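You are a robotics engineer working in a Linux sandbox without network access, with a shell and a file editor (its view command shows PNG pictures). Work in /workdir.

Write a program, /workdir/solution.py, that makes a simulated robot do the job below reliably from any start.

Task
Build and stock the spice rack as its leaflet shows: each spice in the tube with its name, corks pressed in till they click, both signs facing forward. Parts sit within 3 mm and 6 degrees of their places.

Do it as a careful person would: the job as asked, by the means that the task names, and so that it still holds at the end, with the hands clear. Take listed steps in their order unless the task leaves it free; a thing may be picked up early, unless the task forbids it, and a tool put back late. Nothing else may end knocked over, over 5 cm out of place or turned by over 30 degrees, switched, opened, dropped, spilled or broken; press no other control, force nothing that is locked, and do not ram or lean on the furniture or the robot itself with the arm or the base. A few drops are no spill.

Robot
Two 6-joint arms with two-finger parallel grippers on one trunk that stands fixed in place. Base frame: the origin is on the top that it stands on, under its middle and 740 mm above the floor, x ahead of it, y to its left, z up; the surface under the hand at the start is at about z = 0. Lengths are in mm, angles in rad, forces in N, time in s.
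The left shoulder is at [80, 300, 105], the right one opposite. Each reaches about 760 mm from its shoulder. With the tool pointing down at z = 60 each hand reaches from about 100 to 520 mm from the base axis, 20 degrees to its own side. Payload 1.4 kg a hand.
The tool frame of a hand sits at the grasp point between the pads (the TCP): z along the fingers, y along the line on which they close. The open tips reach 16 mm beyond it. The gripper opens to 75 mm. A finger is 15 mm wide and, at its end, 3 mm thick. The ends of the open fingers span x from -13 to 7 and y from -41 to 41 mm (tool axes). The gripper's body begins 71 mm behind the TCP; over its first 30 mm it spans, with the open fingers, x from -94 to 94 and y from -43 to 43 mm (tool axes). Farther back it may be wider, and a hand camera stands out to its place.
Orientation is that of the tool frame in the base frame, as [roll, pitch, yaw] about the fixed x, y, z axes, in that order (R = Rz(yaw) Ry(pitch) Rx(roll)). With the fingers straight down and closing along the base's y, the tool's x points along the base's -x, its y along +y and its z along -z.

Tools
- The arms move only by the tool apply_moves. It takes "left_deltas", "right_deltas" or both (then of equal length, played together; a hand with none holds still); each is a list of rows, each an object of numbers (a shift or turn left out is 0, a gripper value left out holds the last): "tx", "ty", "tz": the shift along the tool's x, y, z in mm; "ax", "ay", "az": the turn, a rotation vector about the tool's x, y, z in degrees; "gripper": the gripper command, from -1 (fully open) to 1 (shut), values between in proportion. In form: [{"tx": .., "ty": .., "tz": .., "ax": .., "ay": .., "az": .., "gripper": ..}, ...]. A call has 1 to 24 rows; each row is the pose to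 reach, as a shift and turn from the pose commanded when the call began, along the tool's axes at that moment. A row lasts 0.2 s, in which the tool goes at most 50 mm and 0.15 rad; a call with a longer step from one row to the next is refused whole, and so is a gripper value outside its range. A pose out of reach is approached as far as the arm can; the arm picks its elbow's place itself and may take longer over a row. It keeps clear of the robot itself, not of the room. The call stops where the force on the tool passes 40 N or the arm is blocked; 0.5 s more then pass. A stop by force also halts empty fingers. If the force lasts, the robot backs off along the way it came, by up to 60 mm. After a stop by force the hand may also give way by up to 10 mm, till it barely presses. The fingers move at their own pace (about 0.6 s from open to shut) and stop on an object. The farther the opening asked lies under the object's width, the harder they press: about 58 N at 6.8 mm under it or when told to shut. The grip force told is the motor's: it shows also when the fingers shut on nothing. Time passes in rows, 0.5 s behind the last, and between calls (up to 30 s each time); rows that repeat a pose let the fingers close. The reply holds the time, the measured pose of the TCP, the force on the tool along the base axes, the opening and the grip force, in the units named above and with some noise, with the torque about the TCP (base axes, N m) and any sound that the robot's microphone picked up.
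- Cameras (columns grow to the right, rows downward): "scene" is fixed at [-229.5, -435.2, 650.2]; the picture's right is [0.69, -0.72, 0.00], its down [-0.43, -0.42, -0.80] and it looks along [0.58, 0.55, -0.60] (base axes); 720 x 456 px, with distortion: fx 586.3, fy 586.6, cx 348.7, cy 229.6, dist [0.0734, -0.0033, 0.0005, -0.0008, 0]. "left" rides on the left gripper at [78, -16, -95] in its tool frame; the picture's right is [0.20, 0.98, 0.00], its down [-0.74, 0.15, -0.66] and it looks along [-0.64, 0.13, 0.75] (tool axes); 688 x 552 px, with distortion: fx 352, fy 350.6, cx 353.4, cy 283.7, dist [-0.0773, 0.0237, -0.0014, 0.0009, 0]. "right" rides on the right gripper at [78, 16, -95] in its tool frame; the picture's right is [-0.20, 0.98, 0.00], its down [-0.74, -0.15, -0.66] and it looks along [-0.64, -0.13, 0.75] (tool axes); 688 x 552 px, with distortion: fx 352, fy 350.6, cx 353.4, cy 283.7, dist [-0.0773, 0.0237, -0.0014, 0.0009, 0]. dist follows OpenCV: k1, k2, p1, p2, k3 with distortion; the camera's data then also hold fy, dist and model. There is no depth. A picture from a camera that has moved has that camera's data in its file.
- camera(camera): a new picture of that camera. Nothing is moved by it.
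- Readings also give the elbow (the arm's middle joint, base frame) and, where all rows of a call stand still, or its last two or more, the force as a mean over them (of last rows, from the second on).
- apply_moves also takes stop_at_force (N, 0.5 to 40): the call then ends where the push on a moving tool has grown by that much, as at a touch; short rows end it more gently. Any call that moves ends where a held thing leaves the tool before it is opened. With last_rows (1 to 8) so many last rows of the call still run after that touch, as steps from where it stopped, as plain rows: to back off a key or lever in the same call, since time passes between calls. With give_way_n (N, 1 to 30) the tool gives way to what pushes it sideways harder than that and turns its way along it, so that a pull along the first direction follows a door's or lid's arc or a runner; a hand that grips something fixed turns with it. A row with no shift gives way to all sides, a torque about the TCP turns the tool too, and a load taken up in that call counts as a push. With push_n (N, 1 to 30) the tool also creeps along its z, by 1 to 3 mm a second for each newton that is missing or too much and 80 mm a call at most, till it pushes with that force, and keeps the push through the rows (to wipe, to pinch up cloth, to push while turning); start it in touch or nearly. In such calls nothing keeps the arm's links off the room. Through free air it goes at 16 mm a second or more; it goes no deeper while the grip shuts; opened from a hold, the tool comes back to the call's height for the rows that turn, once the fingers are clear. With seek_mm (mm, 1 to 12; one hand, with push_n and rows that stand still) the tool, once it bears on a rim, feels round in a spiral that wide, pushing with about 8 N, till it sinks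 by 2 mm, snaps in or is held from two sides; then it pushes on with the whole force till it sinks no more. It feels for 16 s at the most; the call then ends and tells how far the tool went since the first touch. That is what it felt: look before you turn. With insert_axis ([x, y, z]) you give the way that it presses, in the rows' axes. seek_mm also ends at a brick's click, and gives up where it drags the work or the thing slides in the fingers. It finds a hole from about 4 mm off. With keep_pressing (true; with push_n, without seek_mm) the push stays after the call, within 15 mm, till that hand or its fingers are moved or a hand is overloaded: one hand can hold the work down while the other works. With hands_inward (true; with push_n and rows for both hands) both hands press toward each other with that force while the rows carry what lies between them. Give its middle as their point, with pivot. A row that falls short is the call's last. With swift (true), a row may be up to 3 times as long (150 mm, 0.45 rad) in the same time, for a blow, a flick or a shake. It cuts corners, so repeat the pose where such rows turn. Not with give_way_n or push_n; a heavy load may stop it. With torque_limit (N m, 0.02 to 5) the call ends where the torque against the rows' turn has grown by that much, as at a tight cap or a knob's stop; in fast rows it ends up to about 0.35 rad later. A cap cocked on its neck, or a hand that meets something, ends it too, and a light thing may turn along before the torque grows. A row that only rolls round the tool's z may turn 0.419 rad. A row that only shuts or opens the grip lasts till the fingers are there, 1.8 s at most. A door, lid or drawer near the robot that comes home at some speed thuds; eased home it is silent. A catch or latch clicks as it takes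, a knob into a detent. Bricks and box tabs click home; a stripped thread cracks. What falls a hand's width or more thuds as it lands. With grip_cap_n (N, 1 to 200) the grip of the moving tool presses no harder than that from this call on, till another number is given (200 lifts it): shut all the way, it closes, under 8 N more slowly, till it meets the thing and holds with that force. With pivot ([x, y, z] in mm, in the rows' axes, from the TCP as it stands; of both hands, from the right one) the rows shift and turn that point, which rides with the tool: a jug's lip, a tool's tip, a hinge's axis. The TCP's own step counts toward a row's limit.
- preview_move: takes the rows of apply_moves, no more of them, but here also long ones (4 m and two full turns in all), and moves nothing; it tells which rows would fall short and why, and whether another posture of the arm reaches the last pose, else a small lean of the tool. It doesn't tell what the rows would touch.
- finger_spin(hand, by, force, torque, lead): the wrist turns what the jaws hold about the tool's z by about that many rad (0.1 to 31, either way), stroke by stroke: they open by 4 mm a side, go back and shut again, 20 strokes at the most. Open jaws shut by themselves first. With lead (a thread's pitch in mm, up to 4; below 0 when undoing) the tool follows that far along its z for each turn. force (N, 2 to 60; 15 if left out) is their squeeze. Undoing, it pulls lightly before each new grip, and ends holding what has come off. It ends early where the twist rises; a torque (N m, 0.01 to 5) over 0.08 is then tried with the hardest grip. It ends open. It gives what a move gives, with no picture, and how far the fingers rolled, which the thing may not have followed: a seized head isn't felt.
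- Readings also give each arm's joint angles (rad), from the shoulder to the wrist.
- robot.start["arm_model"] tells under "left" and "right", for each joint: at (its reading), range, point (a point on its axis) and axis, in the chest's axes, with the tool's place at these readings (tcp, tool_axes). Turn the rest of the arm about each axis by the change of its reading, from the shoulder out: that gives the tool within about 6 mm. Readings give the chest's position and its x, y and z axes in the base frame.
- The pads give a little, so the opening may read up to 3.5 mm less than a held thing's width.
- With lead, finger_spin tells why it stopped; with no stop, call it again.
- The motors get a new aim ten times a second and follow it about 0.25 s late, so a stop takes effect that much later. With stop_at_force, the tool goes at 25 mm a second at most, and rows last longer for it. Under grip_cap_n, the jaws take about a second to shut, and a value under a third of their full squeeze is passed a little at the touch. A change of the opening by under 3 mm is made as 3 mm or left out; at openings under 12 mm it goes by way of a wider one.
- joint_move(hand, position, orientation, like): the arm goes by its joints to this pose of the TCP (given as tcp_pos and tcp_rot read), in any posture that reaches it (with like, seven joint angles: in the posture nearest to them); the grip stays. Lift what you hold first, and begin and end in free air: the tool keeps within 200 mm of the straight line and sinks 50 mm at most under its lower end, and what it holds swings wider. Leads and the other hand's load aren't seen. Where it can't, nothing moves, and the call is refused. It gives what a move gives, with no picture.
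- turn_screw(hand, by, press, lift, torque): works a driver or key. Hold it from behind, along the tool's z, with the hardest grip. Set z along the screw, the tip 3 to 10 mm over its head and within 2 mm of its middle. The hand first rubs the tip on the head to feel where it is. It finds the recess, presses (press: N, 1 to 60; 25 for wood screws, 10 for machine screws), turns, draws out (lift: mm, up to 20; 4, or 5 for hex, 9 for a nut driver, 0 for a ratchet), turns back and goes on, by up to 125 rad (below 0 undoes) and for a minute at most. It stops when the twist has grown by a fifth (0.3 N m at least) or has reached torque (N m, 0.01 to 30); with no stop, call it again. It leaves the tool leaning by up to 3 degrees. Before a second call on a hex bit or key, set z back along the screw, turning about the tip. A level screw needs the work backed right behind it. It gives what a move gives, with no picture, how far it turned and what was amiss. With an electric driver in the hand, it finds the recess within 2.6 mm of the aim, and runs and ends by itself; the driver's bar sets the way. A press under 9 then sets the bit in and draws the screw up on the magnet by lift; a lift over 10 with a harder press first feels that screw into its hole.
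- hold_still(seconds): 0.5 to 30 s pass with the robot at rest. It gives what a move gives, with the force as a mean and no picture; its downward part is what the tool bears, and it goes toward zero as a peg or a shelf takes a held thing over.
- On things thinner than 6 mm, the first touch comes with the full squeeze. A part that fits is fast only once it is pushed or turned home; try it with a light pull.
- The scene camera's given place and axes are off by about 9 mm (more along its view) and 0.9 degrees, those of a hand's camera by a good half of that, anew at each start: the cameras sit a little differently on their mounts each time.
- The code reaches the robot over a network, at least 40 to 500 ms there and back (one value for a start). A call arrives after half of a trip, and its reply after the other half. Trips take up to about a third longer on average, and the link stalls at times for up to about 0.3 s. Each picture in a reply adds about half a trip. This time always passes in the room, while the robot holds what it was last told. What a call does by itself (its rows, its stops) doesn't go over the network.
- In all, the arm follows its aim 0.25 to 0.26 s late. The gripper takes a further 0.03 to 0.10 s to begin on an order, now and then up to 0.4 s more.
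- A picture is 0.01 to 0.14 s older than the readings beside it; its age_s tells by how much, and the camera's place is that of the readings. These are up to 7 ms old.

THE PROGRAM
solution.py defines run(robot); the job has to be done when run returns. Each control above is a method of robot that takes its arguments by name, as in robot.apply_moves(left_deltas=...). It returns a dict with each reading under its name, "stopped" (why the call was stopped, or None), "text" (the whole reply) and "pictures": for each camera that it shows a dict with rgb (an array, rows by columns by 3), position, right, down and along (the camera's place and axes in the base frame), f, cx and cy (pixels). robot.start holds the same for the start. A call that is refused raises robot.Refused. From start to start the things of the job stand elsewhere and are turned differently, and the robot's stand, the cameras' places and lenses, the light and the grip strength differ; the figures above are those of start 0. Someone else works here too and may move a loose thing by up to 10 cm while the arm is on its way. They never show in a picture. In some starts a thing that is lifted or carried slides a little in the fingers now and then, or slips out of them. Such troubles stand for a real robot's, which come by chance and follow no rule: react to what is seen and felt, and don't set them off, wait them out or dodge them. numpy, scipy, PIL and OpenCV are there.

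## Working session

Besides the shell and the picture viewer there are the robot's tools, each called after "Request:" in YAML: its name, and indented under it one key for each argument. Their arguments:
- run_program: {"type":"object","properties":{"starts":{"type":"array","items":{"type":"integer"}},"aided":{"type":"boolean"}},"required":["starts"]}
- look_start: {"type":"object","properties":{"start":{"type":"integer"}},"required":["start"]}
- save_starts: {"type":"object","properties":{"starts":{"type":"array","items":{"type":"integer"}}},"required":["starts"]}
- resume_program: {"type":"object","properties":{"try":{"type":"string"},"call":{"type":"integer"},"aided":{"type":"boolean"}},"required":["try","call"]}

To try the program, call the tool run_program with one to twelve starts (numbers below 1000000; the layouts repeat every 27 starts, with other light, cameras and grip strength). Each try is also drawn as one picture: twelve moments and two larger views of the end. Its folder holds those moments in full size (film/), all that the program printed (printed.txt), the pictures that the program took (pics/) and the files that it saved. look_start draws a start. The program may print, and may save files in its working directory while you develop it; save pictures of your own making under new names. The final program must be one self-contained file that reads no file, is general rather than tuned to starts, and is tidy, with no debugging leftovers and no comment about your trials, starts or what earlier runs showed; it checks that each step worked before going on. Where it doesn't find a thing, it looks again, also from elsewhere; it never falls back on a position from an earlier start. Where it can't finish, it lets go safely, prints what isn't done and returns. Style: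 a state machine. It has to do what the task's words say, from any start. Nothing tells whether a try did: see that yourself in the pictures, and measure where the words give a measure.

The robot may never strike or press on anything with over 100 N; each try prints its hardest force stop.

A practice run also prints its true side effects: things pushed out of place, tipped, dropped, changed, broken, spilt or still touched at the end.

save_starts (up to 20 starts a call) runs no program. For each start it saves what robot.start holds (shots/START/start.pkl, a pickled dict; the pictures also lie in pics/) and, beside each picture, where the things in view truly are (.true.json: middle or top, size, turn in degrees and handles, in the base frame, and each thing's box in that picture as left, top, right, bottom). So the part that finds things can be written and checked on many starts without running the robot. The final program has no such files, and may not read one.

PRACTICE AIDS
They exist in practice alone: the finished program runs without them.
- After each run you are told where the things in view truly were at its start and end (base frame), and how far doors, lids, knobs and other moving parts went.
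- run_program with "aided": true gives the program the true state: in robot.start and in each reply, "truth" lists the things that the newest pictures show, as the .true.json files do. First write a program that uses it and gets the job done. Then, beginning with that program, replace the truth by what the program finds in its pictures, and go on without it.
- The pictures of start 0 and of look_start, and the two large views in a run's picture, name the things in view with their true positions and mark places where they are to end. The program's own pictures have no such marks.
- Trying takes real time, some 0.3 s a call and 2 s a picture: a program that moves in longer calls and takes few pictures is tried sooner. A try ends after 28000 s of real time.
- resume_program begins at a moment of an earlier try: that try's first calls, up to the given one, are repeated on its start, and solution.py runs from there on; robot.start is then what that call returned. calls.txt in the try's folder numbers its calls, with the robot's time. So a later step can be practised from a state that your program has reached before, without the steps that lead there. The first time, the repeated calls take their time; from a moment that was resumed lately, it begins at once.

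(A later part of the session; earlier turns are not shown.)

Request:
run_program:
  starts: [283,284,285,286,287,288,289,290,291,292,293,294]

```text
start 283: the program ran to its end; ended at 1767 s after 577 calls; force stops 0; side effects: none; picture: runs/045_start283/film.png
truly, at the start (base frame, mm): rack base middle [353.0, 95.0, 11.0], turned -93.0 degrees; top rail middle [254.0, 84.0, 6.0], turned -93.0 degrees; rack upright middle [338.0, -113.0, 42.0], turned -86.0 degrees; rack upright middle [342.0, -169.0, 42.0], turned -86.0 degrees; red-labelled tube middle [144.0, 130.0, 53.0], turned 102.0 degrees; long cinnamon bark middle [430.0, 265.0, 45.0], turned -92.0 degrees; blue-labelled tube middle [439.0, 84.0, 53.0], turned -100.0 degrees; vanilla pod bundle middle [340.0, 268.0, 47.0], turned -92.0 degrees; green-labelled tube middle [149.0, 216.0, 53.0], turned -38.0 degrees; lemongrass stalk middle [250.0, 272.0, 47.0], turned -92.0 degrees; header sign middle [413.0, -136.0, 90.0], turned -86.0 degrees; price sign middle [273.0, -146.0, 23.0], turned -86.0 degrees; cork stopper middle [149.0, -151.0, 13.0], turned 142.0 degrees; cork stopper middle [168.0, -53.0, 13.0], turned 17.0 degrees; cork stopper middle [175.0, 39.0, 13.0], turned 43.0 degrees; iron bridge middle [410.0, -315.0, 27.0], turned -90.0 degrees
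truly, at the end (base frame, mm): rack base middle [353.0, 95.0, 11.0], turned -92.0 degrees; top rail middle [353.0, 96.0, 76.0], turned -92.0 degrees; rack upright middle [357.0, 185.0, 46.0], turned -92.0 degrees; rack upright middle [349.0, 6.0, 46.0], turned -92.0 degrees; red-labelled tube middle [355.0, 148.0, 63.0], turned 100.0 degrees; long cinnamon bark middle [354.0, 148.0, 54.0], turned -122.0 degrees; blue-labelled tube middle [352.0, 96.0, 63.0], turned -117.0 degrees; vanilla pod bundle middle [352.0, 96.0, 56.0], turned -122.0 degrees; green-labelled tube middle [350.0, 44.0, 63.0], turned -94.0 degrees; lemongrass stalk middle [350.0, 44.0, 56.0], turned -167.0 degrees; header sign middle [389.0, 93.0, 95.0], turned -92.0 degrees; price sign middle [318.0, 96.0, 28.0], turned -92.0 degrees; cork stopper middle [352.0, 96.0, 117.0], turned -144.0 degrees; cork stopper middle [355.0, 148.0, 117.0], turned 30.0 degrees; cork stopper middle [350.0, 44.0, 117.0], turned 56.0 degrees; napkin middle [128.0, 517.0, 17.0], its own corners [[145.0, 559.0, 1.0], [205.0, 531.0, 13.0], [173.0, 482.0, 10.0], [17.0, 543.0, 1.0]], 30% lying open
left upright: in place
right upright: in place
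REACH: the top rail has been moved
top rail: in place
red tube: in place
blue tube: in place
green tube: in place
cinnamon: in place
vanilla: in place
lemongrass: in place
cork of the red tube: in place
cork of the blue tube: in place
cork of the green tube: in place
price sign: in place
header sign: in place
The spice rack is built and stocked.

start 284: the program ran to its end; ended at 1825 s after 584 calls; force stops 0; side effects: none; picture: runs/045_start284/film.png
truly, at the start (base frame, mm): rack base middle [388.0, 279.0, 11.0], turned -91.0 degrees; top rail middle [260.0, 263.0, 6.0], turned -70.0 degrees; rack upright middle [377.0, 93.0, 42.0], turned -90.0 degrees; rack upright middle [377.0, 37.0, 42.0], turned -90.0 degrees; red-labelled tube middle [100.0, 451.0, 53.0], turned -113.0 degrees; long cinnamon bark middle [416.0, 439.0, 45.0], turned -92.0 degrees; blue-labelled tube middle [456.0, 561.0, 53.0], turned -114.0 degrees; vanilla pod bundle middle [326.0, 442.0, 47.0], turned -92.0 degrees; green-labelled tube middle [337.0, 564.0, 53.0], turned -92.0 degrees; lemongrass stalk middle [236.0, 444.0, 47.0], turned -92.0 degrees; header sign middle [451.0, 65.0, 90.0], turned -90.0 degrees; price sign middle [310.0, 65.0, 23.0], turned -90.0 degrees; cork stopper middle [139.0, 146.0, 13.0], turned 176.0 degrees; cork stopper middle [211.0, -60.0, 13.0], turned 136.0 degrees; cork stopper middle [109.0, 34.0, 13.0], turned 32.0 degrees; walnut mill box middle [402.0, -310.0, 67.0], turned -90.0 degrees
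truly, at the end (base frame, mm): rack base middle [387.0, 278.0, 11.0], turned -91.0 degrees; top rail middle [388.0, 279.0, 76.0], turned -91.0 degrees; rack upright middle [386.0, 189.0, 46.0], turned -91.0 degrees; rack upright middle [390.0, 369.0, 46.0], turned -91.0 degrees; red-labelled tube middle [389.0, 331.0, 63.0], turned 141.0 degrees; long cinnamon bark middle [387.0, 330.0, 54.0], turned -106.0 degrees; blue-labelled tube middle [388.0, 278.0, 63.0], turned -144.0 degrees; vanilla pod bundle middle [387.0, 279.0, 56.0], turned -120.0 degrees; green-labelled tube middle [387.0, 226.0, 63.0], turned -153.0 degrees; lemongrass stalk middle [383.0, 227.0, 56.0], turned -160.0 degrees; header sign middle [424.0, 278.0, 95.0], turned -91.0 degrees; price sign middle [352.0, 278.0, 28.0], turned -91.0 degrees; cork stopper middle [387.0, 226.0, 117.0], turned 130.0 degrees; cork stopper middle [388.0, 278.0, 117.0], turned 166.0 degrees; cork stopper middle [389.0, 331.0, 117.0], turned -119.0 degrees; filling stand middle [327.0, 473.0, 9.0], turned -92.0 degrees
left upright: in place
right upright: in place
top rail: in place
red tube: in place
blue tube: in place
green tube: in place
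cinnamon: in place
vanilla: in place
lemongrass: in place
cork of the red tube: in place
cork of the blue tube: in place
cork of the green tube: in place
price sign: in place
header sign: in place
The spice rack is built and stocked.

start 285: the program ran to its end; ended at 1915 s after 583 calls; force stops 0; side effects: none; picture: runs/045_start285/film.png
truly, at the start (base frame, mm): rack base middle [370.0, 62.0, 11.0], turned -88.0 degrees; top rail middle [156.0, 48.0, 6.0], turned -94.0 degrees; rack upright middle [377.0, -107.0, 42.0], turned -90.0 degrees; rack upright middle [377.0, -163.0, 42.0], turned -90.0 degrees; red-labelled tube middle [229.0, 60.0, 53.0], turned -91.0 degrees; long cinnamon bark middle [376.0, 233.0, 45.0], turned -91.0 degrees; blue-labelled tube middle [469.0, 37.0, 53.0], turned 54.0 degrees; vanilla pod bundle middle [286.0, 234.0, 47.0], turned -91.0 degrees; green-labelled tube middle [450.0, 267.0, 53.0], turned 1.0 degrees; lemongrass stalk middle [197.0, 234.0, 47.0], turned -91.0 degrees; header sign middle [451.0, -135.0, 90.0], turned -90.0 degrees; price sign middle [310.0, -135.0, 23.0], turned -90.0 degrees; cork stopper middle [209.0, -124.0, 13.0], turned 26.0 degrees; cork stopper middle [280.0, -23.0, 13.0], turned 168.0 degrees; cork stopper middle [195.0, -257.0, 13.0], turned 19.0 degrees; iron bridge middle [410.0, -315.0, 27.0], turned -90.0 degrees
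truly, at the end (base frame, mm): rack base middle [370.0, 62.0, 11.0], turned -87.0 degrees; top rail middle [370.0, 62.0, 76.0], turned -87.0 degrees; rack upright middle [366.0, 152.0, 46.0], turned -88.0 degrees; rack upright middle [374.0, -28.0, 46.0], turned -87.0 degrees; red-labelled tube middle [367.0, 114.0, 63.0], turned -59.0 degrees; long cinnamon bark middle [368.0, 114.0, 54.0], turned -102.0 degrees; blue-labelled tube middle [369.0, 62.0, 63.0], turned 28.0 degrees; vanilla pod bundle middle [369.0, 62.0, 56.0], turned -117.0 degrees; green-labelled tube middle [372.0, 10.0, 63.0], turned -40.0 degrees; lemongrass stalk middle [373.0, 11.0, 56.0], turned -146.0 degrees; header sign middle [406.0, 62.0, 95.0], turned -87.0 degrees; price sign middle [335.0, 60.0, 28.0], turned -87.0 degrees; cork stopper middle [369.0, 62.0, 117.0], turned 44.0 degrees; cork stopper middle [367.0, 114.0, 117.0], turned -175.0 degrees; cork stopper middle [372.0, 10.0, 117.0], turned 51.0 degrees; napkin middle [128.0, 517.0, 17.0], its own corners [[145.0, 559.0, 1.0], [205.0, 531.0, 13.0], [173.0, 482.0, 10.0], [17.0, 543.0, 1.0]], 30% lying open
left upright: in place
right upright: in place
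top rail: in place
red tube: in place
blue tube: in place
green tube: in place
cinnamon: in place
vanilla: in place
lemongrass: in place
cork of the red tube: in place
cork of the blue tube: in place
cork of the green tube: in place
price sign: in place
header sign: in place
The spice rack is built and stocked.

start 286: the simulator could not run this start; take another

start 287: the program ran to its end; ended at 1837 s after 573 calls; force stops 0; side effects: none; picture: runs/045_start287/film.png
truly, at the start (base frame, mm): rack base middle [394.0, 94.0, 11.0], turned -96.0 degrees; top rail middle [255.0, 84.0, 6.0], turned -100.0 degrees; rack upright middle [342.0, -90.0, 42.0], turned -95.0 degrees; rack upright middle [337.0, -146.0, 42.0], turned -95.0 degrees; red-labelled tube middle [166.0, 315.0, 53.0], turned -120.0 degrees; long cinnamon bark middle [427.0, 249.0, 45.0], turned -90.0 degrees; blue-labelled tube middle [538.0, 359.0, 53.0], turned 173.0 degrees; vanilla pod bundle middle [337.0, 249.0, 47.0], turned -90.0 degrees; green-labelled tube middle [174.0, 166.0, 53.0], turned -158.0 degrees; lemongrass stalk middle [247.0, 249.0, 47.0], turned -90.0 degrees; header sign middle [413.0, -125.0, 90.0], turned -95.0 degrees; price sign middle [273.0, -112.0, 23.0], turned -95.0 degrees; cork stopper middle [80.0, -100.0, 13.0], turned -97.0 degrees; cork stopper middle [139.0, -36.0, 13.0], turned 50.0 degrees; cork stopper middle [161.0, -187.0, 13.0], turned 157.0 degrees; iron bridge middle [410.0, -315.0, 27.0], turned -90.0 degrees
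truly, at the end (base frame, mm): rack base middle [393.0, 93.0, 11.0], turned -97.0 degrees; top rail middle [393.0, 93.0, 76.0], turned -96.0 degrees; rack upright middle [403.0, 182.0, 46.0], turned -97.0 degrees; rack upright middle [383.0, 4.0, 46.0], turned -96.0 degrees; red-labelled tube middle [399.0, 145.0, 63.0], turned 172.0 degrees; long cinnamon bark middle [399.0, 145.0, 54.0], turned -112.0 degrees; blue-labelled tube middle [394.0, 94.0, 63.0], turned 143.0 degrees; vanilla pod bundle middle [394.0, 94.0, 56.0], turned -113.0 degrees; green-labelled tube middle [388.0, 42.0, 63.0], turned 165.0 degrees; lemongrass stalk middle [386.0, 42.0, 56.0], turned -144.0 degrees; header sign middle [430.0, 88.0, 95.0], turned -97.0 degrees; price sign middle [359.0, 98.0, 28.0], turned -97.0 degrees; cork stopper middle [394.0, 94.0, 117.0], turned -30.0 degrees; cork stopper middle [399.0, 145.0, 117.0], turned 73.0 degrees; cork stopper middle [388.0, 42.0, 117.0], turned -135.0 degrees; napkin middle [128.0, 517.0, 17.0], its own corners [[145.0, 559.0, 1.0], [205.0, 531.0, 13.0], [173.0, 482.0, 10.0], [17.0, 543.0, 1.0]], 30% lying open
left upright: in place
right upright: in place
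top rail: in place
red tube: in place
blue tube: in place
green tube: in place
cinnamon: in place
vanilla: in place
lemongrass: in place
cork of the red tube: in place
cork of the blue tube: in place
cork of the green tube: in place
price sign: in place
header sign: in place
The spice rack is built and stocked.

start 288: the program ran to its end; ended at 1667 s after 551 calls; force stops 0; side effects: none; picture: runs/045_start288/film.png
truly, at the start (base frame, mm): rack base middle [393.0, 361.0, 11.0], turned -93.0 degrees; top rail middle [284.0, 376.0, 6.0], turned -88.0 degrees; rack upright middle [371.0, 187.0, 42.0], turned -95.0 degrees; rack upright middle [366.0, 131.0, 42.0], turned -95.0 degrees; red-labelled tube middle [147.0, 425.0, 53.0], turned -5.0 degrees; long cinnamon bark middle [427.0, 549.0, 45.0], turned -90.0 degrees; blue-labelled tube middle [203.0, 438.0, 53.0], turned 170.0 degrees; vanilla pod bundle middle [337.0, 549.0, 47.0], turned -90.0 degrees; green-labelled tube middle [83.0, 597.0, 53.0], turned -119.0 degrees; lemongrass stalk middle [247.0, 549.0, 47.0], turned -90.0 degrees; header sign middle [442.0, 153.0, 90.0], turned -95.0 degrees; price sign middle [302.0, 165.0, 23.0], turned -95.0 degrees; cork stopper middle [217.0, 103.0, 13.0], turned -101.0 degrees; cork stopper middle [164.0, 555.0, 13.0], turned -160.0 degrees; cork stopper middle [206.0, 280.0, 13.0], turned 160.0 degrees; steel crank middle [367.0, -381.0, 9.0], turned -90.0 degrees
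truly, at the end (base frame, mm): rack base middle [393.0, 361.0, 11.0], turned -92.0 degrees; top rail middle [393.0, 361.0, 76.0], turned 87.0 degrees; rack upright middle [397.0, 451.0, 46.0], turned -93.0 degrees; rack upright middle [389.0, 271.0, 46.0], turned -92.0 degrees; red-labelled tube middle [395.0, 413.0, 63.0], turned 8.0 degrees; long cinnamon bark middle [395.0, 413.0, 54.0], turned -107.0 degrees; blue-labelled tube middle [393.0, 361.0, 63.0], turned 118.0 degrees; vanilla pod bundle middle [391.0, 361.0, 56.0], turned -122.0 degrees; green-labelled tube middle [390.0, 309.0, 63.0], turned 151.0 degrees; lemongrass stalk middle [391.0, 310.0, 56.0], turned -135.0 degrees; header sign middle [430.0, 360.0, 95.0], turned -92.0 degrees; price sign middle [358.0, 362.0, 28.0], turned -92.0 degrees; cork stopper middle [390.0, 309.0, 117.0], turned 1.0 degrees; cork stopper middle [393.0, 361.0, 117.0], turned -162.0 degrees; cork stopper middle [395.0, 413.0, 117.0], turned 172.0 degrees; filling stand middle [337.0, 580.0, 9.0], turned -90.0 degrees
left upright: in place
right upright: in place
top rail: in place
red tube: in place
blue tube: in place
green tube: in place
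cinnamon: in place
vanilla: in place
lemongrass: in place
cork of the red tube: in place
cork of the blue tube: in place
cork of the green tube: in place
price sign: in place
header sign: in place
The spice rack is built and stocked.

start 289: the program ran to its end; ended at 2060 s after 640 calls; force stops 0; side effects: none; picture: runs/045_start289/film.png
truly, at the start (base frame, mm): rack base middle [387.0, 83.0, 11.0], turned 82.0 degrees; top rail middle [256.0, 76.0, 6.0], turned -87.0 degrees; rack upright middle [326.0, -95.0, 42.0], turned -96.0 degrees; rack upright middle [320.0, -151.0, 42.0], turned -96.0 degrees; red-labelled tube middle [351.0, 353.0, 53.0], turned -7.0 degrees; long cinnamon bark middle [427.0, 249.0, 45.0], turned -90.0 degrees; blue-labelled tube middle [118.0, 130.0, 53.0], turned 66.0 degrees; vanilla pod bundle middle [337.0, 249.0, 47.0], turned -90.0 degrees; green-labelled tube middle [179.0, 68.0, 53.0], turned 142.0 degrees; lemongrass stalk middle [247.0, 249.0, 47.0], turned -90.0 degrees; header sign middle [396.0, -131.0, 90.0], turned -96.0 degrees; price sign middle [256.0, -116.0, 23.0], turned -96.0 degrees; cork stopper middle [119.0, 56.0, 13.0], turned -20.0 degrees; cork stopper middle [152.0, -69.0, 13.0], turned -133.0 degrees; cork stopper middle [20.0, -95.0, 13.0], turned -89.0 degrees; iron bridge middle [410.0, -315.0, 27.0], turned -90.0 degrees
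truly, at the end (base frame, mm): rack base middle [328.0, 88.0, 11.0], turned -88.0 degrees; top rail middle [328.0, 88.0, 76.0], turned -88.0 degrees; rack upright middle [325.0, 178.0, 46.0], turned -88.0 degrees; rack upright middle [332.0, -2.0, 46.0], turned -88.0 degrees; red-labelled tube middle [327.0, 140.0, 63.0], turned -49.0 degrees; long cinnamon bark middle [329.0, 140.0, 54.0], turned -102.0 degrees; blue-labelled tube middle [328.0, 88.0, 63.0], turned 68.0 degrees; vanilla pod bundle middle [328.0, 89.0, 56.0], turned -117.0 degrees; green-labelled tube middle [330.0, 36.0, 63.0], turned 159.0 degrees; lemongrass stalk middle [330.0, 35.0, 56.0], turned -147.0 degrees; header sign middle [365.0, 89.0, 95.0], turned -88.0 degrees; price sign middle [293.0, 87.0, 28.0], turned -87.0 degrees; cork stopper middle [330.0, 36.0, 117.0], turned -2.0 degrees; cork stopper middle [328.0, 88.0, 117.0], turned -100.0 degrees; cork stopper middle [327.0, 140.0, 117.0], turned -176.0 degrees; napkin middle [128.0, 517.0, 17.0], its own corners [[145.0, 559.0, 1.0], [205.0, 531.0, 13.0], [173.0, 482.0, 10.0], [17.0, 543.0, 1.0]], 30% lying open
REACH: the rack base isn't where it was
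rack base: found
left upright: in place
right upright: in place
top rail: in place
red tube: in place
blue tube: in place
green tube: in place
cinnamon: in place
vanilla: in place
lemongrass: in place
cork of the red tube: in place
cork of the blue tube: in place
cork of the green tube: in place
price sign: in place
header sign: in place
The spice rack is built and stocked.

start 290: the program ran to its end; ended at 2274 s after 741 calls; force stops 0; side effects: none; picture: runs/045_start290/film.png
truly, at the start (base frame, mm): rack base middle [377.0, 279.0, 11.0], turned -86.0 degrees; top rail middle [250.0, 290.0, 6.0], turned -96.0 degrees; rack upright middle [365.0, 106.0, 42.0], turned -97.0 degrees; rack upright middle [358.0, 51.0, 42.0], turned -97.0 degrees; red-labelled tube middle [365.0, 560.0, 53.0], turned 8.0 degrees; long cinnamon bark middle [427.0, 449.0, 45.0], turned -90.0 degrees; blue-labelled tube middle [139.0, 495.0, 53.0], turned -12.0 degrees; vanilla pod bundle middle [337.0, 449.0, 47.0], turned -90.0 degrees; green-labelled tube middle [175.0, 435.0, 53.0], turned 106.0 degrees; lemongrass stalk middle [247.0, 449.0, 47.0], turned -90.0 degrees; header sign middle [435.0, 69.0, 90.0], turned -97.0 degrees; price sign middle [295.0, 87.0, 23.0], turned -97.0 degrees; cork stopper middle [353.0, -46.0, 13.0], turned -149.0 degrees; cork stopper middle [544.0, 1.0, 13.0], turned -1.0 degrees; cork stopper middle [130.0, 190.0, 13.0], turned -52.0 degrees; walnut mill box middle [402.0, -310.0, 67.0], turned -90.0 degrees
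truly, at the end (base frame, mm): rack base middle [377.0, 279.0, 11.0], turned -86.0 degrees; top rail middle [377.0, 279.0, 76.0], turned 94.0 degrees; rack upright middle [383.0, 189.0, 46.0], turned -86.0 degrees; rack upright middle [371.0, 369.0, 46.0], turned -86.0 degrees; red-labelled tube middle [374.0, 330.0, 63.0], turned -32.0 degrees; long cinnamon bark middle [374.0, 330.0, 54.0], turned -115.0 degrees; blue-labelled tube middle [377.0, 279.0, 63.0], turned -99.0 degrees; vanilla pod bundle middle [377.0, 279.0, 56.0], turned -116.0 degrees; green-labelled tube middle [380.0, 227.0, 63.0], turned 6.0 degrees; lemongrass stalk middle [380.0, 227.0, 56.0], turned -146.0 degrees; header sign middle [413.0, 281.0, 95.0], turned -86.0 degrees; price sign middle [343.0, 277.0, 28.0], turned -86.0 degrees; cork stopper middle [377.0, 279.0, 117.0], turned 155.0 degrees; cork stopper middle [380.0, 227.0, 117.0], turned -71.0 degrees; cork stopper middle [374.0, 330.0, 117.0], turned -33.0 degrees; filling stand middle [337.0, 480.0, 9.0], turned -90.0 degrees
left upright: in place
right upright: in place
top rail: in place
red tube: in place
blue tube: in place
green tube: in place
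cinnamon: in place
vanilla: in place
lemongrass: in place
cork of the red tube: in place
cork of the blue tube: in place
REACH: the cork of the green tube isn't where it was
cork of the green tube: not found
cork of the green tube: not found
cork of the green tube: found
GRASP: the cork of the green tube isn't where it was
cork of the green tube: found
REACH: the cork of the green tube isn't where it was
cork of the green tube: found
REACH: the cork of the green tube isn't where it was
cork of the green tube: found
REACH: the cork of the green tube isn't where it was
cork of the green tube: found
GRASP: the fingers missed the cork of the green tube
cork of the green tube: found
cork of the green tube: in place
price sign: in place
header sign: in place
The spice rack is built and stocked.

start 291: the program ran to its end; ended at 1938 s after 616 calls; force stops 0; side effects: none; picture: runs/045_start291/film.png
truly, at the start (base frame, mm): rack base middle [370.0, 64.0, 11.0], turned -101.0 degrees; top rail middle [223.0, 21.0, 6.0], turned -89.0 degrees; rack upright middle [372.0, -114.0, 42.0], turned -92.0 degrees; rack upright middle [370.0, -170.0, 42.0], turned -92.0 degrees; red-labelled tube middle [61.0, 124.0, 53.0], turned 67.0 degrees; long cinnamon bark middle [434.0, 229.0, 45.0], turned -93.0 degrees; blue-labelled tube middle [370.0, 359.0, 53.0], turned 134.0 degrees; vanilla pod bundle middle [344.0, 233.0, 47.0], turned -93.0 degrees; green-labelled tube middle [119.0, 154.0, 53.0], turned -24.0 degrees; lemongrass stalk middle [254.0, 238.0, 47.0], turned -93.0 degrees; header sign middle [445.0, -144.0, 90.0], turned -92.0 degrees; price sign middle [304.0, -139.0, 23.0], turned -92.0 degrees; cork stopper middle [125.0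, -153.0, 13.0], turned -126.0 degrees; cork stopper middle [116.0, 0.0, 13.0], turned -74.0 degrees; cork stopper middle [622.0, -121.0, 13.0], turned 11.0 degrees; iron bridge middle [410.0, -315.0, 27.0], turned -90.0 degrees
truly, at the end (base frame, mm): rack base middle [370.0, 64.0, 11.0], turned -101.0 degrees; top rail middle [370.0, 64.0, 76.0], turned -101.0 degrees; rack upright middle [387.0, 152.0, 46.0], turned -101.0 degrees; rack upright middle [353.0, -24.0, 46.0], turned -101.0 degrees; red-labelled tube middle [380.0, 115.0, 63.0], turned 102.0 degrees; long cinnamon bark middle [379.0, 115.0, 54.0], turned -100.0 degrees; blue-labelled tube middle [369.0, 65.0, 63.0], turned 78.0 degrees; vanilla pod bundle middle [369.0, 64.0, 56.0], turned -116.0 degrees; green-labelled tube middle [360.0, 12.0, 63.0], turned -35.0 degrees; lemongrass stalk middle [360.0, 12.0, 56.0], turned -145.0 degrees; header sign middle [406.0, 56.0, 95.0], turned -101.0 degrees; price sign middle [336.0, 70.0, 28.0], turned -101.0 degrees; cork stopper middle [369.0, 65.0, 117.0], turned -132.0 degrees; cork stopper middle [380.0, 115.0, 117.0], turned 35.0 degrees; cork stopper middle [360.0, 12.0, 117.0], turned -2.0 degrees; napkin middle [128.0, 517.0, 17.0], its own corners [[145.0, 559.0, 1.0], [205.0, 531.0, 13.0], [173.0, 482.0, 10.0], [17.0, 543.0, 1.0]], 30% lying open
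cork of the green tube: found
left upright: in place
right upright: in place
top rail: in place
red tube: in place
blue tube: in place
green tube: in place
cinnamon: in place
vanilla: in place
lemongrass: in place
cork of the red tube: in place
GRASP: the cork of the blue tube isn't where it was
cork of the blue tube: found
cork of the green tube: in place
cork of the blue tube: in place
price sign: in place
header sign: in place
The spice rack is built and stocked.

start 292: the program ran to its end; ended at 2163 s after 679 calls; force stops 0; side effects: none; picture: runs/045_start292/film.png
truly, at the start (base frame, mm): rack base middle [400.0, 137.0, 11.0], turned -86.0 degrees; top rail middle [289.0, 112.0, 6.0], turned -91.0 degrees; rack upright middle [357.0, -76.0, 42.0], turned -92.0 degrees; rack upright middle [355.0, -132.0, 42.0], turned -92.0 degrees; red-labelled tube middle [204.0, 414.0, 53.0], turned 149.0 degrees; long cinnamon bark middle [435.0, 290.0, 45.0], turned -89.0 degrees; blue-labelled tube middle [363.0, 410.0, 53.0], turned -93.0 degrees; vanilla pod bundle middle [345.0, 289.0, 47.0], turned -89.0 degrees; green-labelled tube middle [150.0, 213.0, 53.0], turned -156.0 degrees; lemongrass stalk middle [255.0, 288.0, 47.0], turned -89.0 degrees; header sign middle [430.0, -107.0, 90.0], turned -92.0 degrees; price sign middle [289.0, -102.0, 23.0], turned -92.0 degrees; cork stopper middle [218.0, 148.0, 13.0], turned 60.0 degrees; cork stopper middle [137.0, -198.0, 13.0], turned -159.0 degrees; cork stopper middle [203.0, -146.0, 13.0], turned -134.0 degrees; iron bridge middle [410.0, -265.0, 27.0], turned -90.0 degrees
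truly, at the end (base frame, mm): rack base middle [399.0, 137.0, 11.0], turned -86.0 degrees; top rail middle [399.0, 138.0, 76.0], turned -86.0 degrees; rack upright middle [393.0, 227.0, 46.0], turned -86.0 degrees; rack upright middle [405.0, 48.0, 46.0], turned -86.0 degrees; red-labelled tube middle [396.0, 190.0, 63.0], turned 62.0 degrees; long cinnamon bark middle [397.0, 189.0, 54.0], turned -99.0 degrees; blue-labelled tube middle [399.0, 138.0, 63.0], turned -133.0 degrees; vanilla pod bundle middle [400.0, 140.0, 56.0], turned -118.0 degrees; green-labelled tube middle [402.0, 86.0, 63.0], turned 159.0 degrees; lemongrass stalk middle [402.0, 85.0, 56.0], turned -144.0 degrees; header sign middle [436.0, 138.0, 95.0], turned -86.0 degrees; price sign middle [365.0, 135.0, 28.0], turned -86.0 degrees; cork stopper middle [399.0, 138.0, 117.0], turned 34.0 degrees; cork stopper middle [396.0, 190.0, 117.0], turned -66.0 degrees; cork stopper middle [402.0, 86.0, 117.0], turned -131.0 degrees; napkin middle [128.0, 567.0, 17.0], its own corners [[145.0, 609.0, 1.0], [205.0, 581.0, 13.0], [173.0, 532.0, 10.0], [17.0, 593.0, 1.0]], 30% lying open
left upright: in place
right upright: in place
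top rail: in place
red tube: in place
blue tube: in place
INSERT: the right arm didn't get through: stopped in row 10 (right hand): the held thing left the tool; the commanded pose is now the measured one
green tube: not found
green tube: found
green tube: in place
cinnamon: in place
vanilla: in place
lemongrass: in place
cork of the red tube: in place
cork of the blue tube: in place
cork of the green tube: in place
price sign: in place
header sign: in place
The spice rack is built and stocked.

start 293: the program ran to its end; ended at 1846 s after 601 calls; force stops 0; side effects: none; picture: runs/045_start293/film.png
truly, at the start (base frame, mm): rack base middle [398.0, 364.0, 11.0], turned -94.0 degrees; top rail middle [156.0, 431.0, 6.0], turned 3.0 degrees; rack upright middle [363.0, 186.0, 42.0], turned -100.0 degrees; rack upright middle [354.0, 131.0, 42.0], turned -100.0 degrees; red-labelled tube middle [112.0, 498.0, 53.0], turned -172.0 degrees; long cinnamon bark middle [427.0, 549.0, 45.0], turned -90.0 degrees; blue-labelled tube middle [390.0, 658.0, 53.0], turned -83.0 degrees; vanilla pod bundle middle [337.0, 549.0, 47.0], turned -90.0 degrees; green-labelled tube middle [139.0, 549.0, 53.0], turned -28.0 degrees; lemongrass stalk middle [247.0, 549.0, 47.0], turned -90.0 degrees; header sign middle [431.0, 146.0, 90.0], turned -100.0 degrees; price sign middle [292.0, 170.0, 23.0], turned -100.0 degrees; cork stopper middle [221.0, 215.0, 13.0], turned 61.0 degrees; cork stopper middle [517.0, 109.0, 13.0], turned -15.0 degrees; cork stopper middle [190.0, 367.0, 13.0], turned -165.0 degrees; steel crank middle [367.0, -381.0, 9.0], turned -90.0 degrees
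truly, at the end (base frame, mm): rack base middle [398.0, 364.0, 11.0], turned -94.0 degrees; top rail middle [398.0, 364.0, 76.0], turned -94.0 degrees; rack upright middle [392.0, 274.0, 46.0], turned -94.0 degrees; rack upright middle [404.0, 454.0, 46.0], turned -94.0 degrees; red-labelled tube middle [401.0, 416.0, 63.0], turned 154.0 degrees; long cinnamon bark middle [401.0, 415.0, 54.0], turned -109.0 degrees; blue-labelled tube middle [398.0, 363.0, 63.0], turned -116.0 degrees; vanilla pod bundle middle [396.0, 364.0, 56.0], turned -122.0 degrees; green-labelled tube middle [394.0, 311.0, 63.0], turned -108.0 degrees; lemongrass stalk middle [395.0, 313.0, 56.0], turned -135.0 degrees; header sign middle [435.0, 362.0, 95.0], turned -94.0 degrees; price sign middle [363.0, 366.0, 28.0], turned -94.0 degrees; cork stopper middle [394.0, 311.0, 117.0], turned 103.0 degrees; cork stopper middle [401.0, 416.0, 117.0], turned -4.0 degrees; cork stopper middle [398.0, 363.0, 117.0], turned 177.0 degrees; filling stand middle [337.0, 580.0, 9.0], turned -90.0 degrees
left upright: in place
right upright: in place
top rail: in place
red tube: in place
blue tube: in place
green tube: in place
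cinnamon: in place
vanilla: in place
lemongrass: in place
cork of the red tube: in place
cork of the blue tube: in place
cork of the green tube: in place
price sign: in place
header sign: in place
The spice rack is built and stocked.

start 294: the program ran to its end; ended at 2099 s after 602 calls; force stops 0; side effects: none; picture: runs/045_start294/film.png
truly, at the start (base frame, mm): rack base middle [383.0, 80.0, 11.0], turned -77.0 degrees; top rail middle [245.0, 67.0, 6.0], turned -85.0 degrees; rack upright middle [377.0, -107.0, 42.0], turned -90.0 degrees; rack upright middle [377.0, -163.0, 42.0], turned -90.0 degrees; red-labelled tube middle [112.0, 176.0, 53.0], turned -81.0 degrees; long cinnamon bark middle [434.0, 238.0, 45.0], turned -90.0 degrees; blue-labelled tube middle [254.0, 356.0, 53.0], turned 113.0 degrees; vanilla pod bundle middle [344.0, 238.0, 47.0], turned -90.0 degrees; green-labelled tube middle [240.0, -80.0, 53.0], turned -156.0 degrees; lemongrass stalk middle [254.0, 237.0, 47.0], turned -90.0 degrees; header sign middle [451.0, -135.0, 90.0], turned -90.0 degrees; price sign middle [310.0, -135.0, 23.0], turned -90.0 degrees; cork stopper middle [158.0, 61.0, 13.0], turned 128.0 degrees; cork stopper middle [171.0, -135.0, 13.0], turned 18.0 degrees; cork stopper middle [239.0, -142.0, 13.0], turned -157.0 degrees; iron bridge middle [410.0, -315.0, 27.0], turned -90.0 degrees
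truly, at the end (base frame, mm): rack base middle [383.0, 80.0, 11.0], turned -77.0 degrees; top rail middle [384.0, 79.0, 76.0], turned -77.0 degrees; rack upright middle [404.0, -8.0, 46.0], turned -77.0 degrees; rack upright middle [362.0, 167.0, 46.0], turned -77.0 degrees; red-labelled tube middle [371.0, 130.0, 63.0], turned -78.0 degrees; long cinnamon bark middle [372.0, 130.0, 54.0], turned -106.0 degrees; blue-labelled tube middle [383.0, 79.0, 63.0], turned 40.0 degrees; vanilla pod bundle middle [381.0, 79.0, 56.0], turned -104.0 degrees; green-labelled tube middle [395.0, 29.0, 63.0], turned -141.0 degrees; lemongrass stalk middle [396.0, 28.0, 56.0], turned -132.0 degrees; header sign middle [418.0, 87.0, 95.0], turned -77.0 degrees; price sign middle [348.0, 72.0, 28.0], turned -77.0 degrees; cork stopper middle [395.0, 29.0, 117.0], turned 158.0 degrees; cork stopper middle [371.0, 130.0, 117.0], turned 49.0 degrees; cork stopper middle [383.0, 79.0, 117.0], turned -125.0 degrees; napkin middle [128.0, 517.0, 17.0], its own corners [[145.0, 559.0, 1.0], [205.0, 531.0, 13.0], [173.0, 482.0, 10.0], [17.0, 543.0, 1.0]], 30% lying open
left upright: in place
right upright: in place
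top rail: in place
red tube: in place
blue tube: in place
green tube: in place
cinnamon: in place
vanilla: in place
lemongrass: in place
cork of the red tube: in place
cork of the blue tube: in place
cork of the green tube: in place
price sign: in place
header sign: in place
The spice rack is built and stocked.
```

```bash
cd /workdir; ls runs/045_start290/pics | grep png | tr '\n' ' ' | cut -c1-6000; grep -n "camera" runs/045_start290/calls.txt | sed -n 95,175p | cut -c1-60 | tr '\n' ';'
```

```text
000_left.png 000_right.png 000_scene.png 006_left.png 008_left.png 010_left.png 018_right.png 020_right.png 022_right.png 027_left.png 029_left.png 032_left.png 034_left.png 037_left.png 039_left.png 042_left.png 044_left.png 047_left.png 049_left.png 052_left.png 054_left.png 057_left.png 059_left.png 065_right.png 067_right.png 070_right.png 072_right.png 075_right.png 077_right.png 079_right.png 082_right.png 084_right.png 087_right.png 094_left.png 100_left.png 106_left.png 108_left.png 112_left.png 123_left.png 126_left.png 129_left.png 134_left.png 140_left.png 142_left.png 147_left.png 154_left.png 159_left.png 166_left.png 171_left.png 175_left.png 180_left.png 186_left.png 190_left.png 197_left.png 201_left.png 204_left.png 208_left.png 212_left.png 216_left.png 219_left.png 226_left.png 229_left.png 233_left.png 239_left.png 244_left.png 246_left.png 251_left.png 265_left.png 268_left.png 272_left.png 277_left.png 284_left.png 287_left.png 290_left.png 304_left.png 307_left.png 313_left.png 317_left.png 323_left.png 327_left.png 331_left.png 346_left.png 350_left.png 353_left.png 357_left.png 361_left.png 363_left.png 367_left.png 377_left.png 382_left.png 385_left.png 390_left.png 394_left.png 396_left.png 400_left.png 412_left.png 420_left.png 423_left.png 428_left.png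 433_left.png 435_left.png 439_left.png 451_left.png 459_left.png 465_left.png 469_left.png 473_left.png 475_left.png 479_left.png 490_left.png 493_left.png 499_left.png 504_left.png 506_left.png 511_left.png 521_left.png 525_right.png 527_right.png 529_right.png 531_right.png 534_right.png 537_right.png 539_right.png 541_right.png 544_right.png 547_right.png 549_right.png 552_right.png 555_right.png 557_right.png 560_right.png 562_right.png 565_right.png 567_right.png 571_left.png 576_right.png 581_right.png 586_right.png 588_right.png 593_left.png 596_left.png 599_left.png 601_left.png 606_right.png 610_right.png 612_right.png 614_right.png 616_right.png 618_right.png 620_right.png 624_right.png 627_right.png 629_right.png 632_right.png 634_right.png 637_right.png 639_right.png 642_right.png 644_right.png 646_right.png 649_right.png 651_right.png 655_left.png 657_left.png 663_right.png 667_right.png 675_right.png 678_right.png 680_right.png 684_left.png 687_left.png 689_left.png 692_left.png 697_left.png 702_left.png 705_left.png 708_left.png 720_left.png 725_left.png 732_left.png 737_left.png 739_left.png 742_left.png 751_left.png 754_left.png 757_left.png 763_left.png 768_left.png 770_left.png 774_left.png 784_left.png 786_left.png 788_left.png 796_left.png 799_left.png 801_left.png 803_left.png 805_left.png 
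371:371 1132.0 s camera;376:376 1146.4 s camera;381:381 1155.6 s camera;383:383 1160.4 s camera;387:387 1176.9 s camera;398:398 1231.4 s camera;405:405 1256.6 s camera;411:411 1264.8 s camera;415:415 1274.1 s camera;419:419 1278.3 s camera;421:421 1282.6 s camera;425:425 1299.2 s camera;435:435 1340.8 s camera;438:438 1349.8 s camera;444:444 1369.8 s camera;449:449 1379.3 s camera;451:451 1384.3 s camera;455:455 1400.9 s camera;465:465 1442.5 s camera;469:469 1453.3 s camera;471:471 1460.3 s camera;473:473 1462.4 s camera;475:475 1467.8 s camera;477:477 1469.9 s camera;480:480 1476.7 s camera;482:482 1480.0 s camera;484:484 1489.0 s camera;487:487 1496.5 s camera;490:490 1504.2 s camera;492:492 1507.0 s camera;495:495 1516.0 s camera;498:498 1524.1 s camera;500:500 1533.6 s camera;503:503 1541.8 s camera;505:505 1544.3 s camera;507:507 1547.6 s camera;509:509 1551.2 s camera;513:513 1561.4 s camera;518:518 1588.9 s camera;523:523 1603.4 s camera;528:528 1620.1 s camera;530:530 1624.4 s camera;534:534 1634.5 s camera;537:537 1642.0 s camera;540:540 1649.2 s camera;542:542 1651.5 s camera;547:547 1679.6 s camera;551:551 1690.7 s camera;553:553 1694.2 s camera;555:555 1698.0 s camera;557:557 1703.1 s camera;559:559 1707.4 s camera;561:561 1709.9 s camera;564:564 1730.1 s camera;567:567 1740.6 s camera;569:569 1742.7 s camera;572:572 1750.8 s camera;574:574 1753.2 s camera;577:577 1759.7 s camera;579:579 1763.6 s camera;582:582 1775.5 s camera;584:584 1784.8 s camera;586:586 1787.7 s camera;589:589 1796.8 s camera;591:591 1800.1 s camera;595:595 1810.0 s camera;597:597 1812.3 s camera;602:602 1829.9 s camera;606:606 1838.9 s camera;614:614 1865.0 s camera;617:617 1874.3 s camera;619:619 1879.0 s camera;623:623 1889.2 s camera;626:626 1896.8 s camera;628:628 1899.5 s camera;631:631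 1910.7 s camera;635:635 1919.6 s camera;640:640 1929.6 s camera;643:643 1937.8 s camera;646:646 1949.0 s camera;658:658 2001.6 s camera;
```

View /workdir/runs/045_start290/film.png

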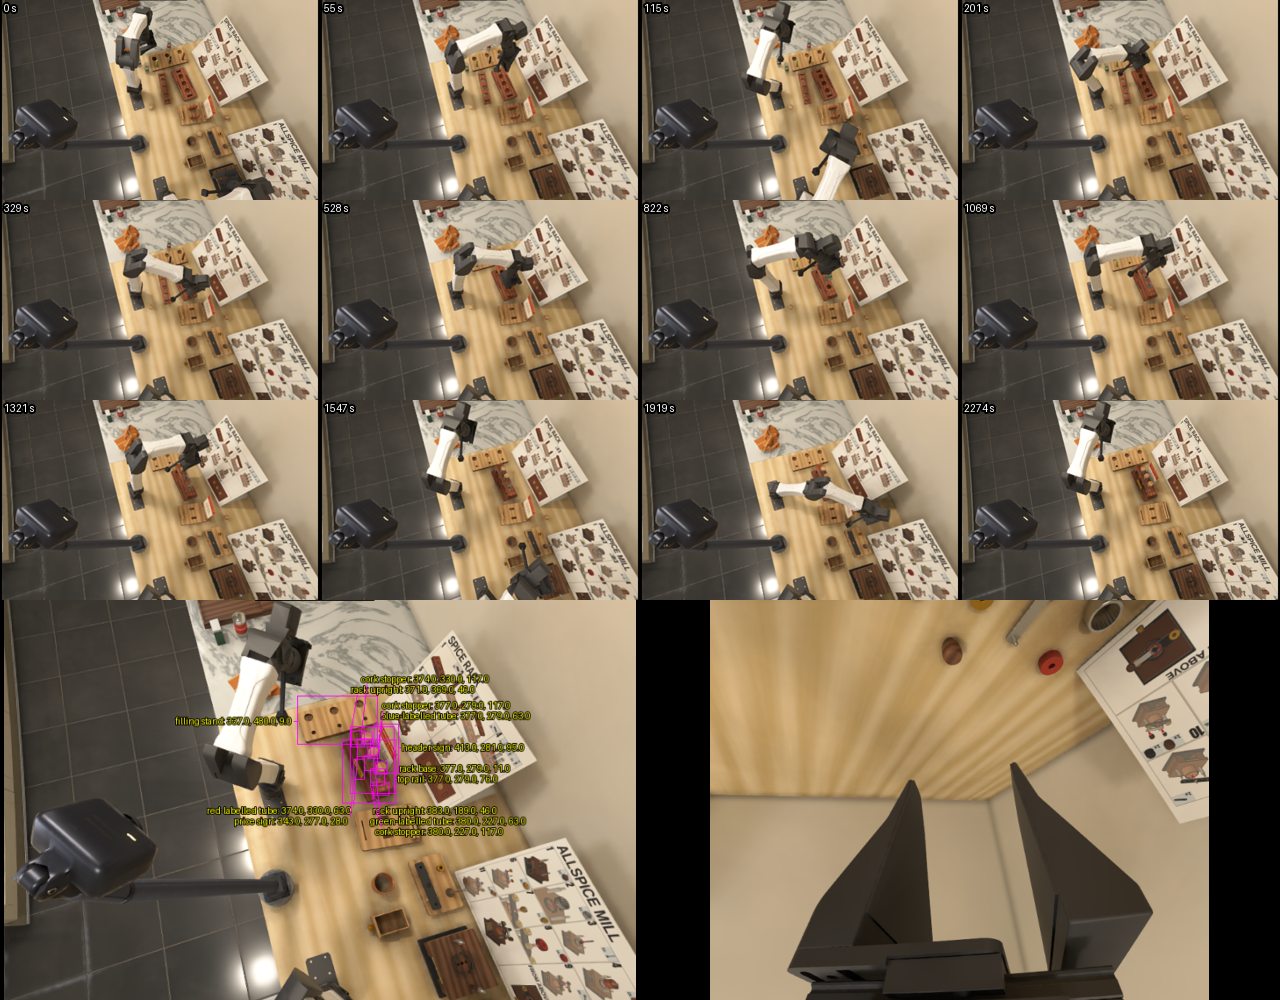

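```bash
cd /workdir && python - <<'EOF'
from PIL import Image,ImageDraw
import glob
ns=[521,576,581,606,624,639,663,667,692,697,702,705]
W,H=430,345
im=Image.new('RGB',(4*W,3*H))
for k,n in enumerate(ns):
    f=glob.glob('runs/045_start290/pics/%03d_*.png'%n)[0]
    p=Image.open(f).convert('RGB').rotate(180).resize((W,H));ImageDraw.Draw(p).text((4,4),f.split('/')[-1],fill=(255,255,0))
    im.paste(p,(k%4*W,k//4*H))
im.save('view/a.png')
EOF
```

```text
(no output)
```

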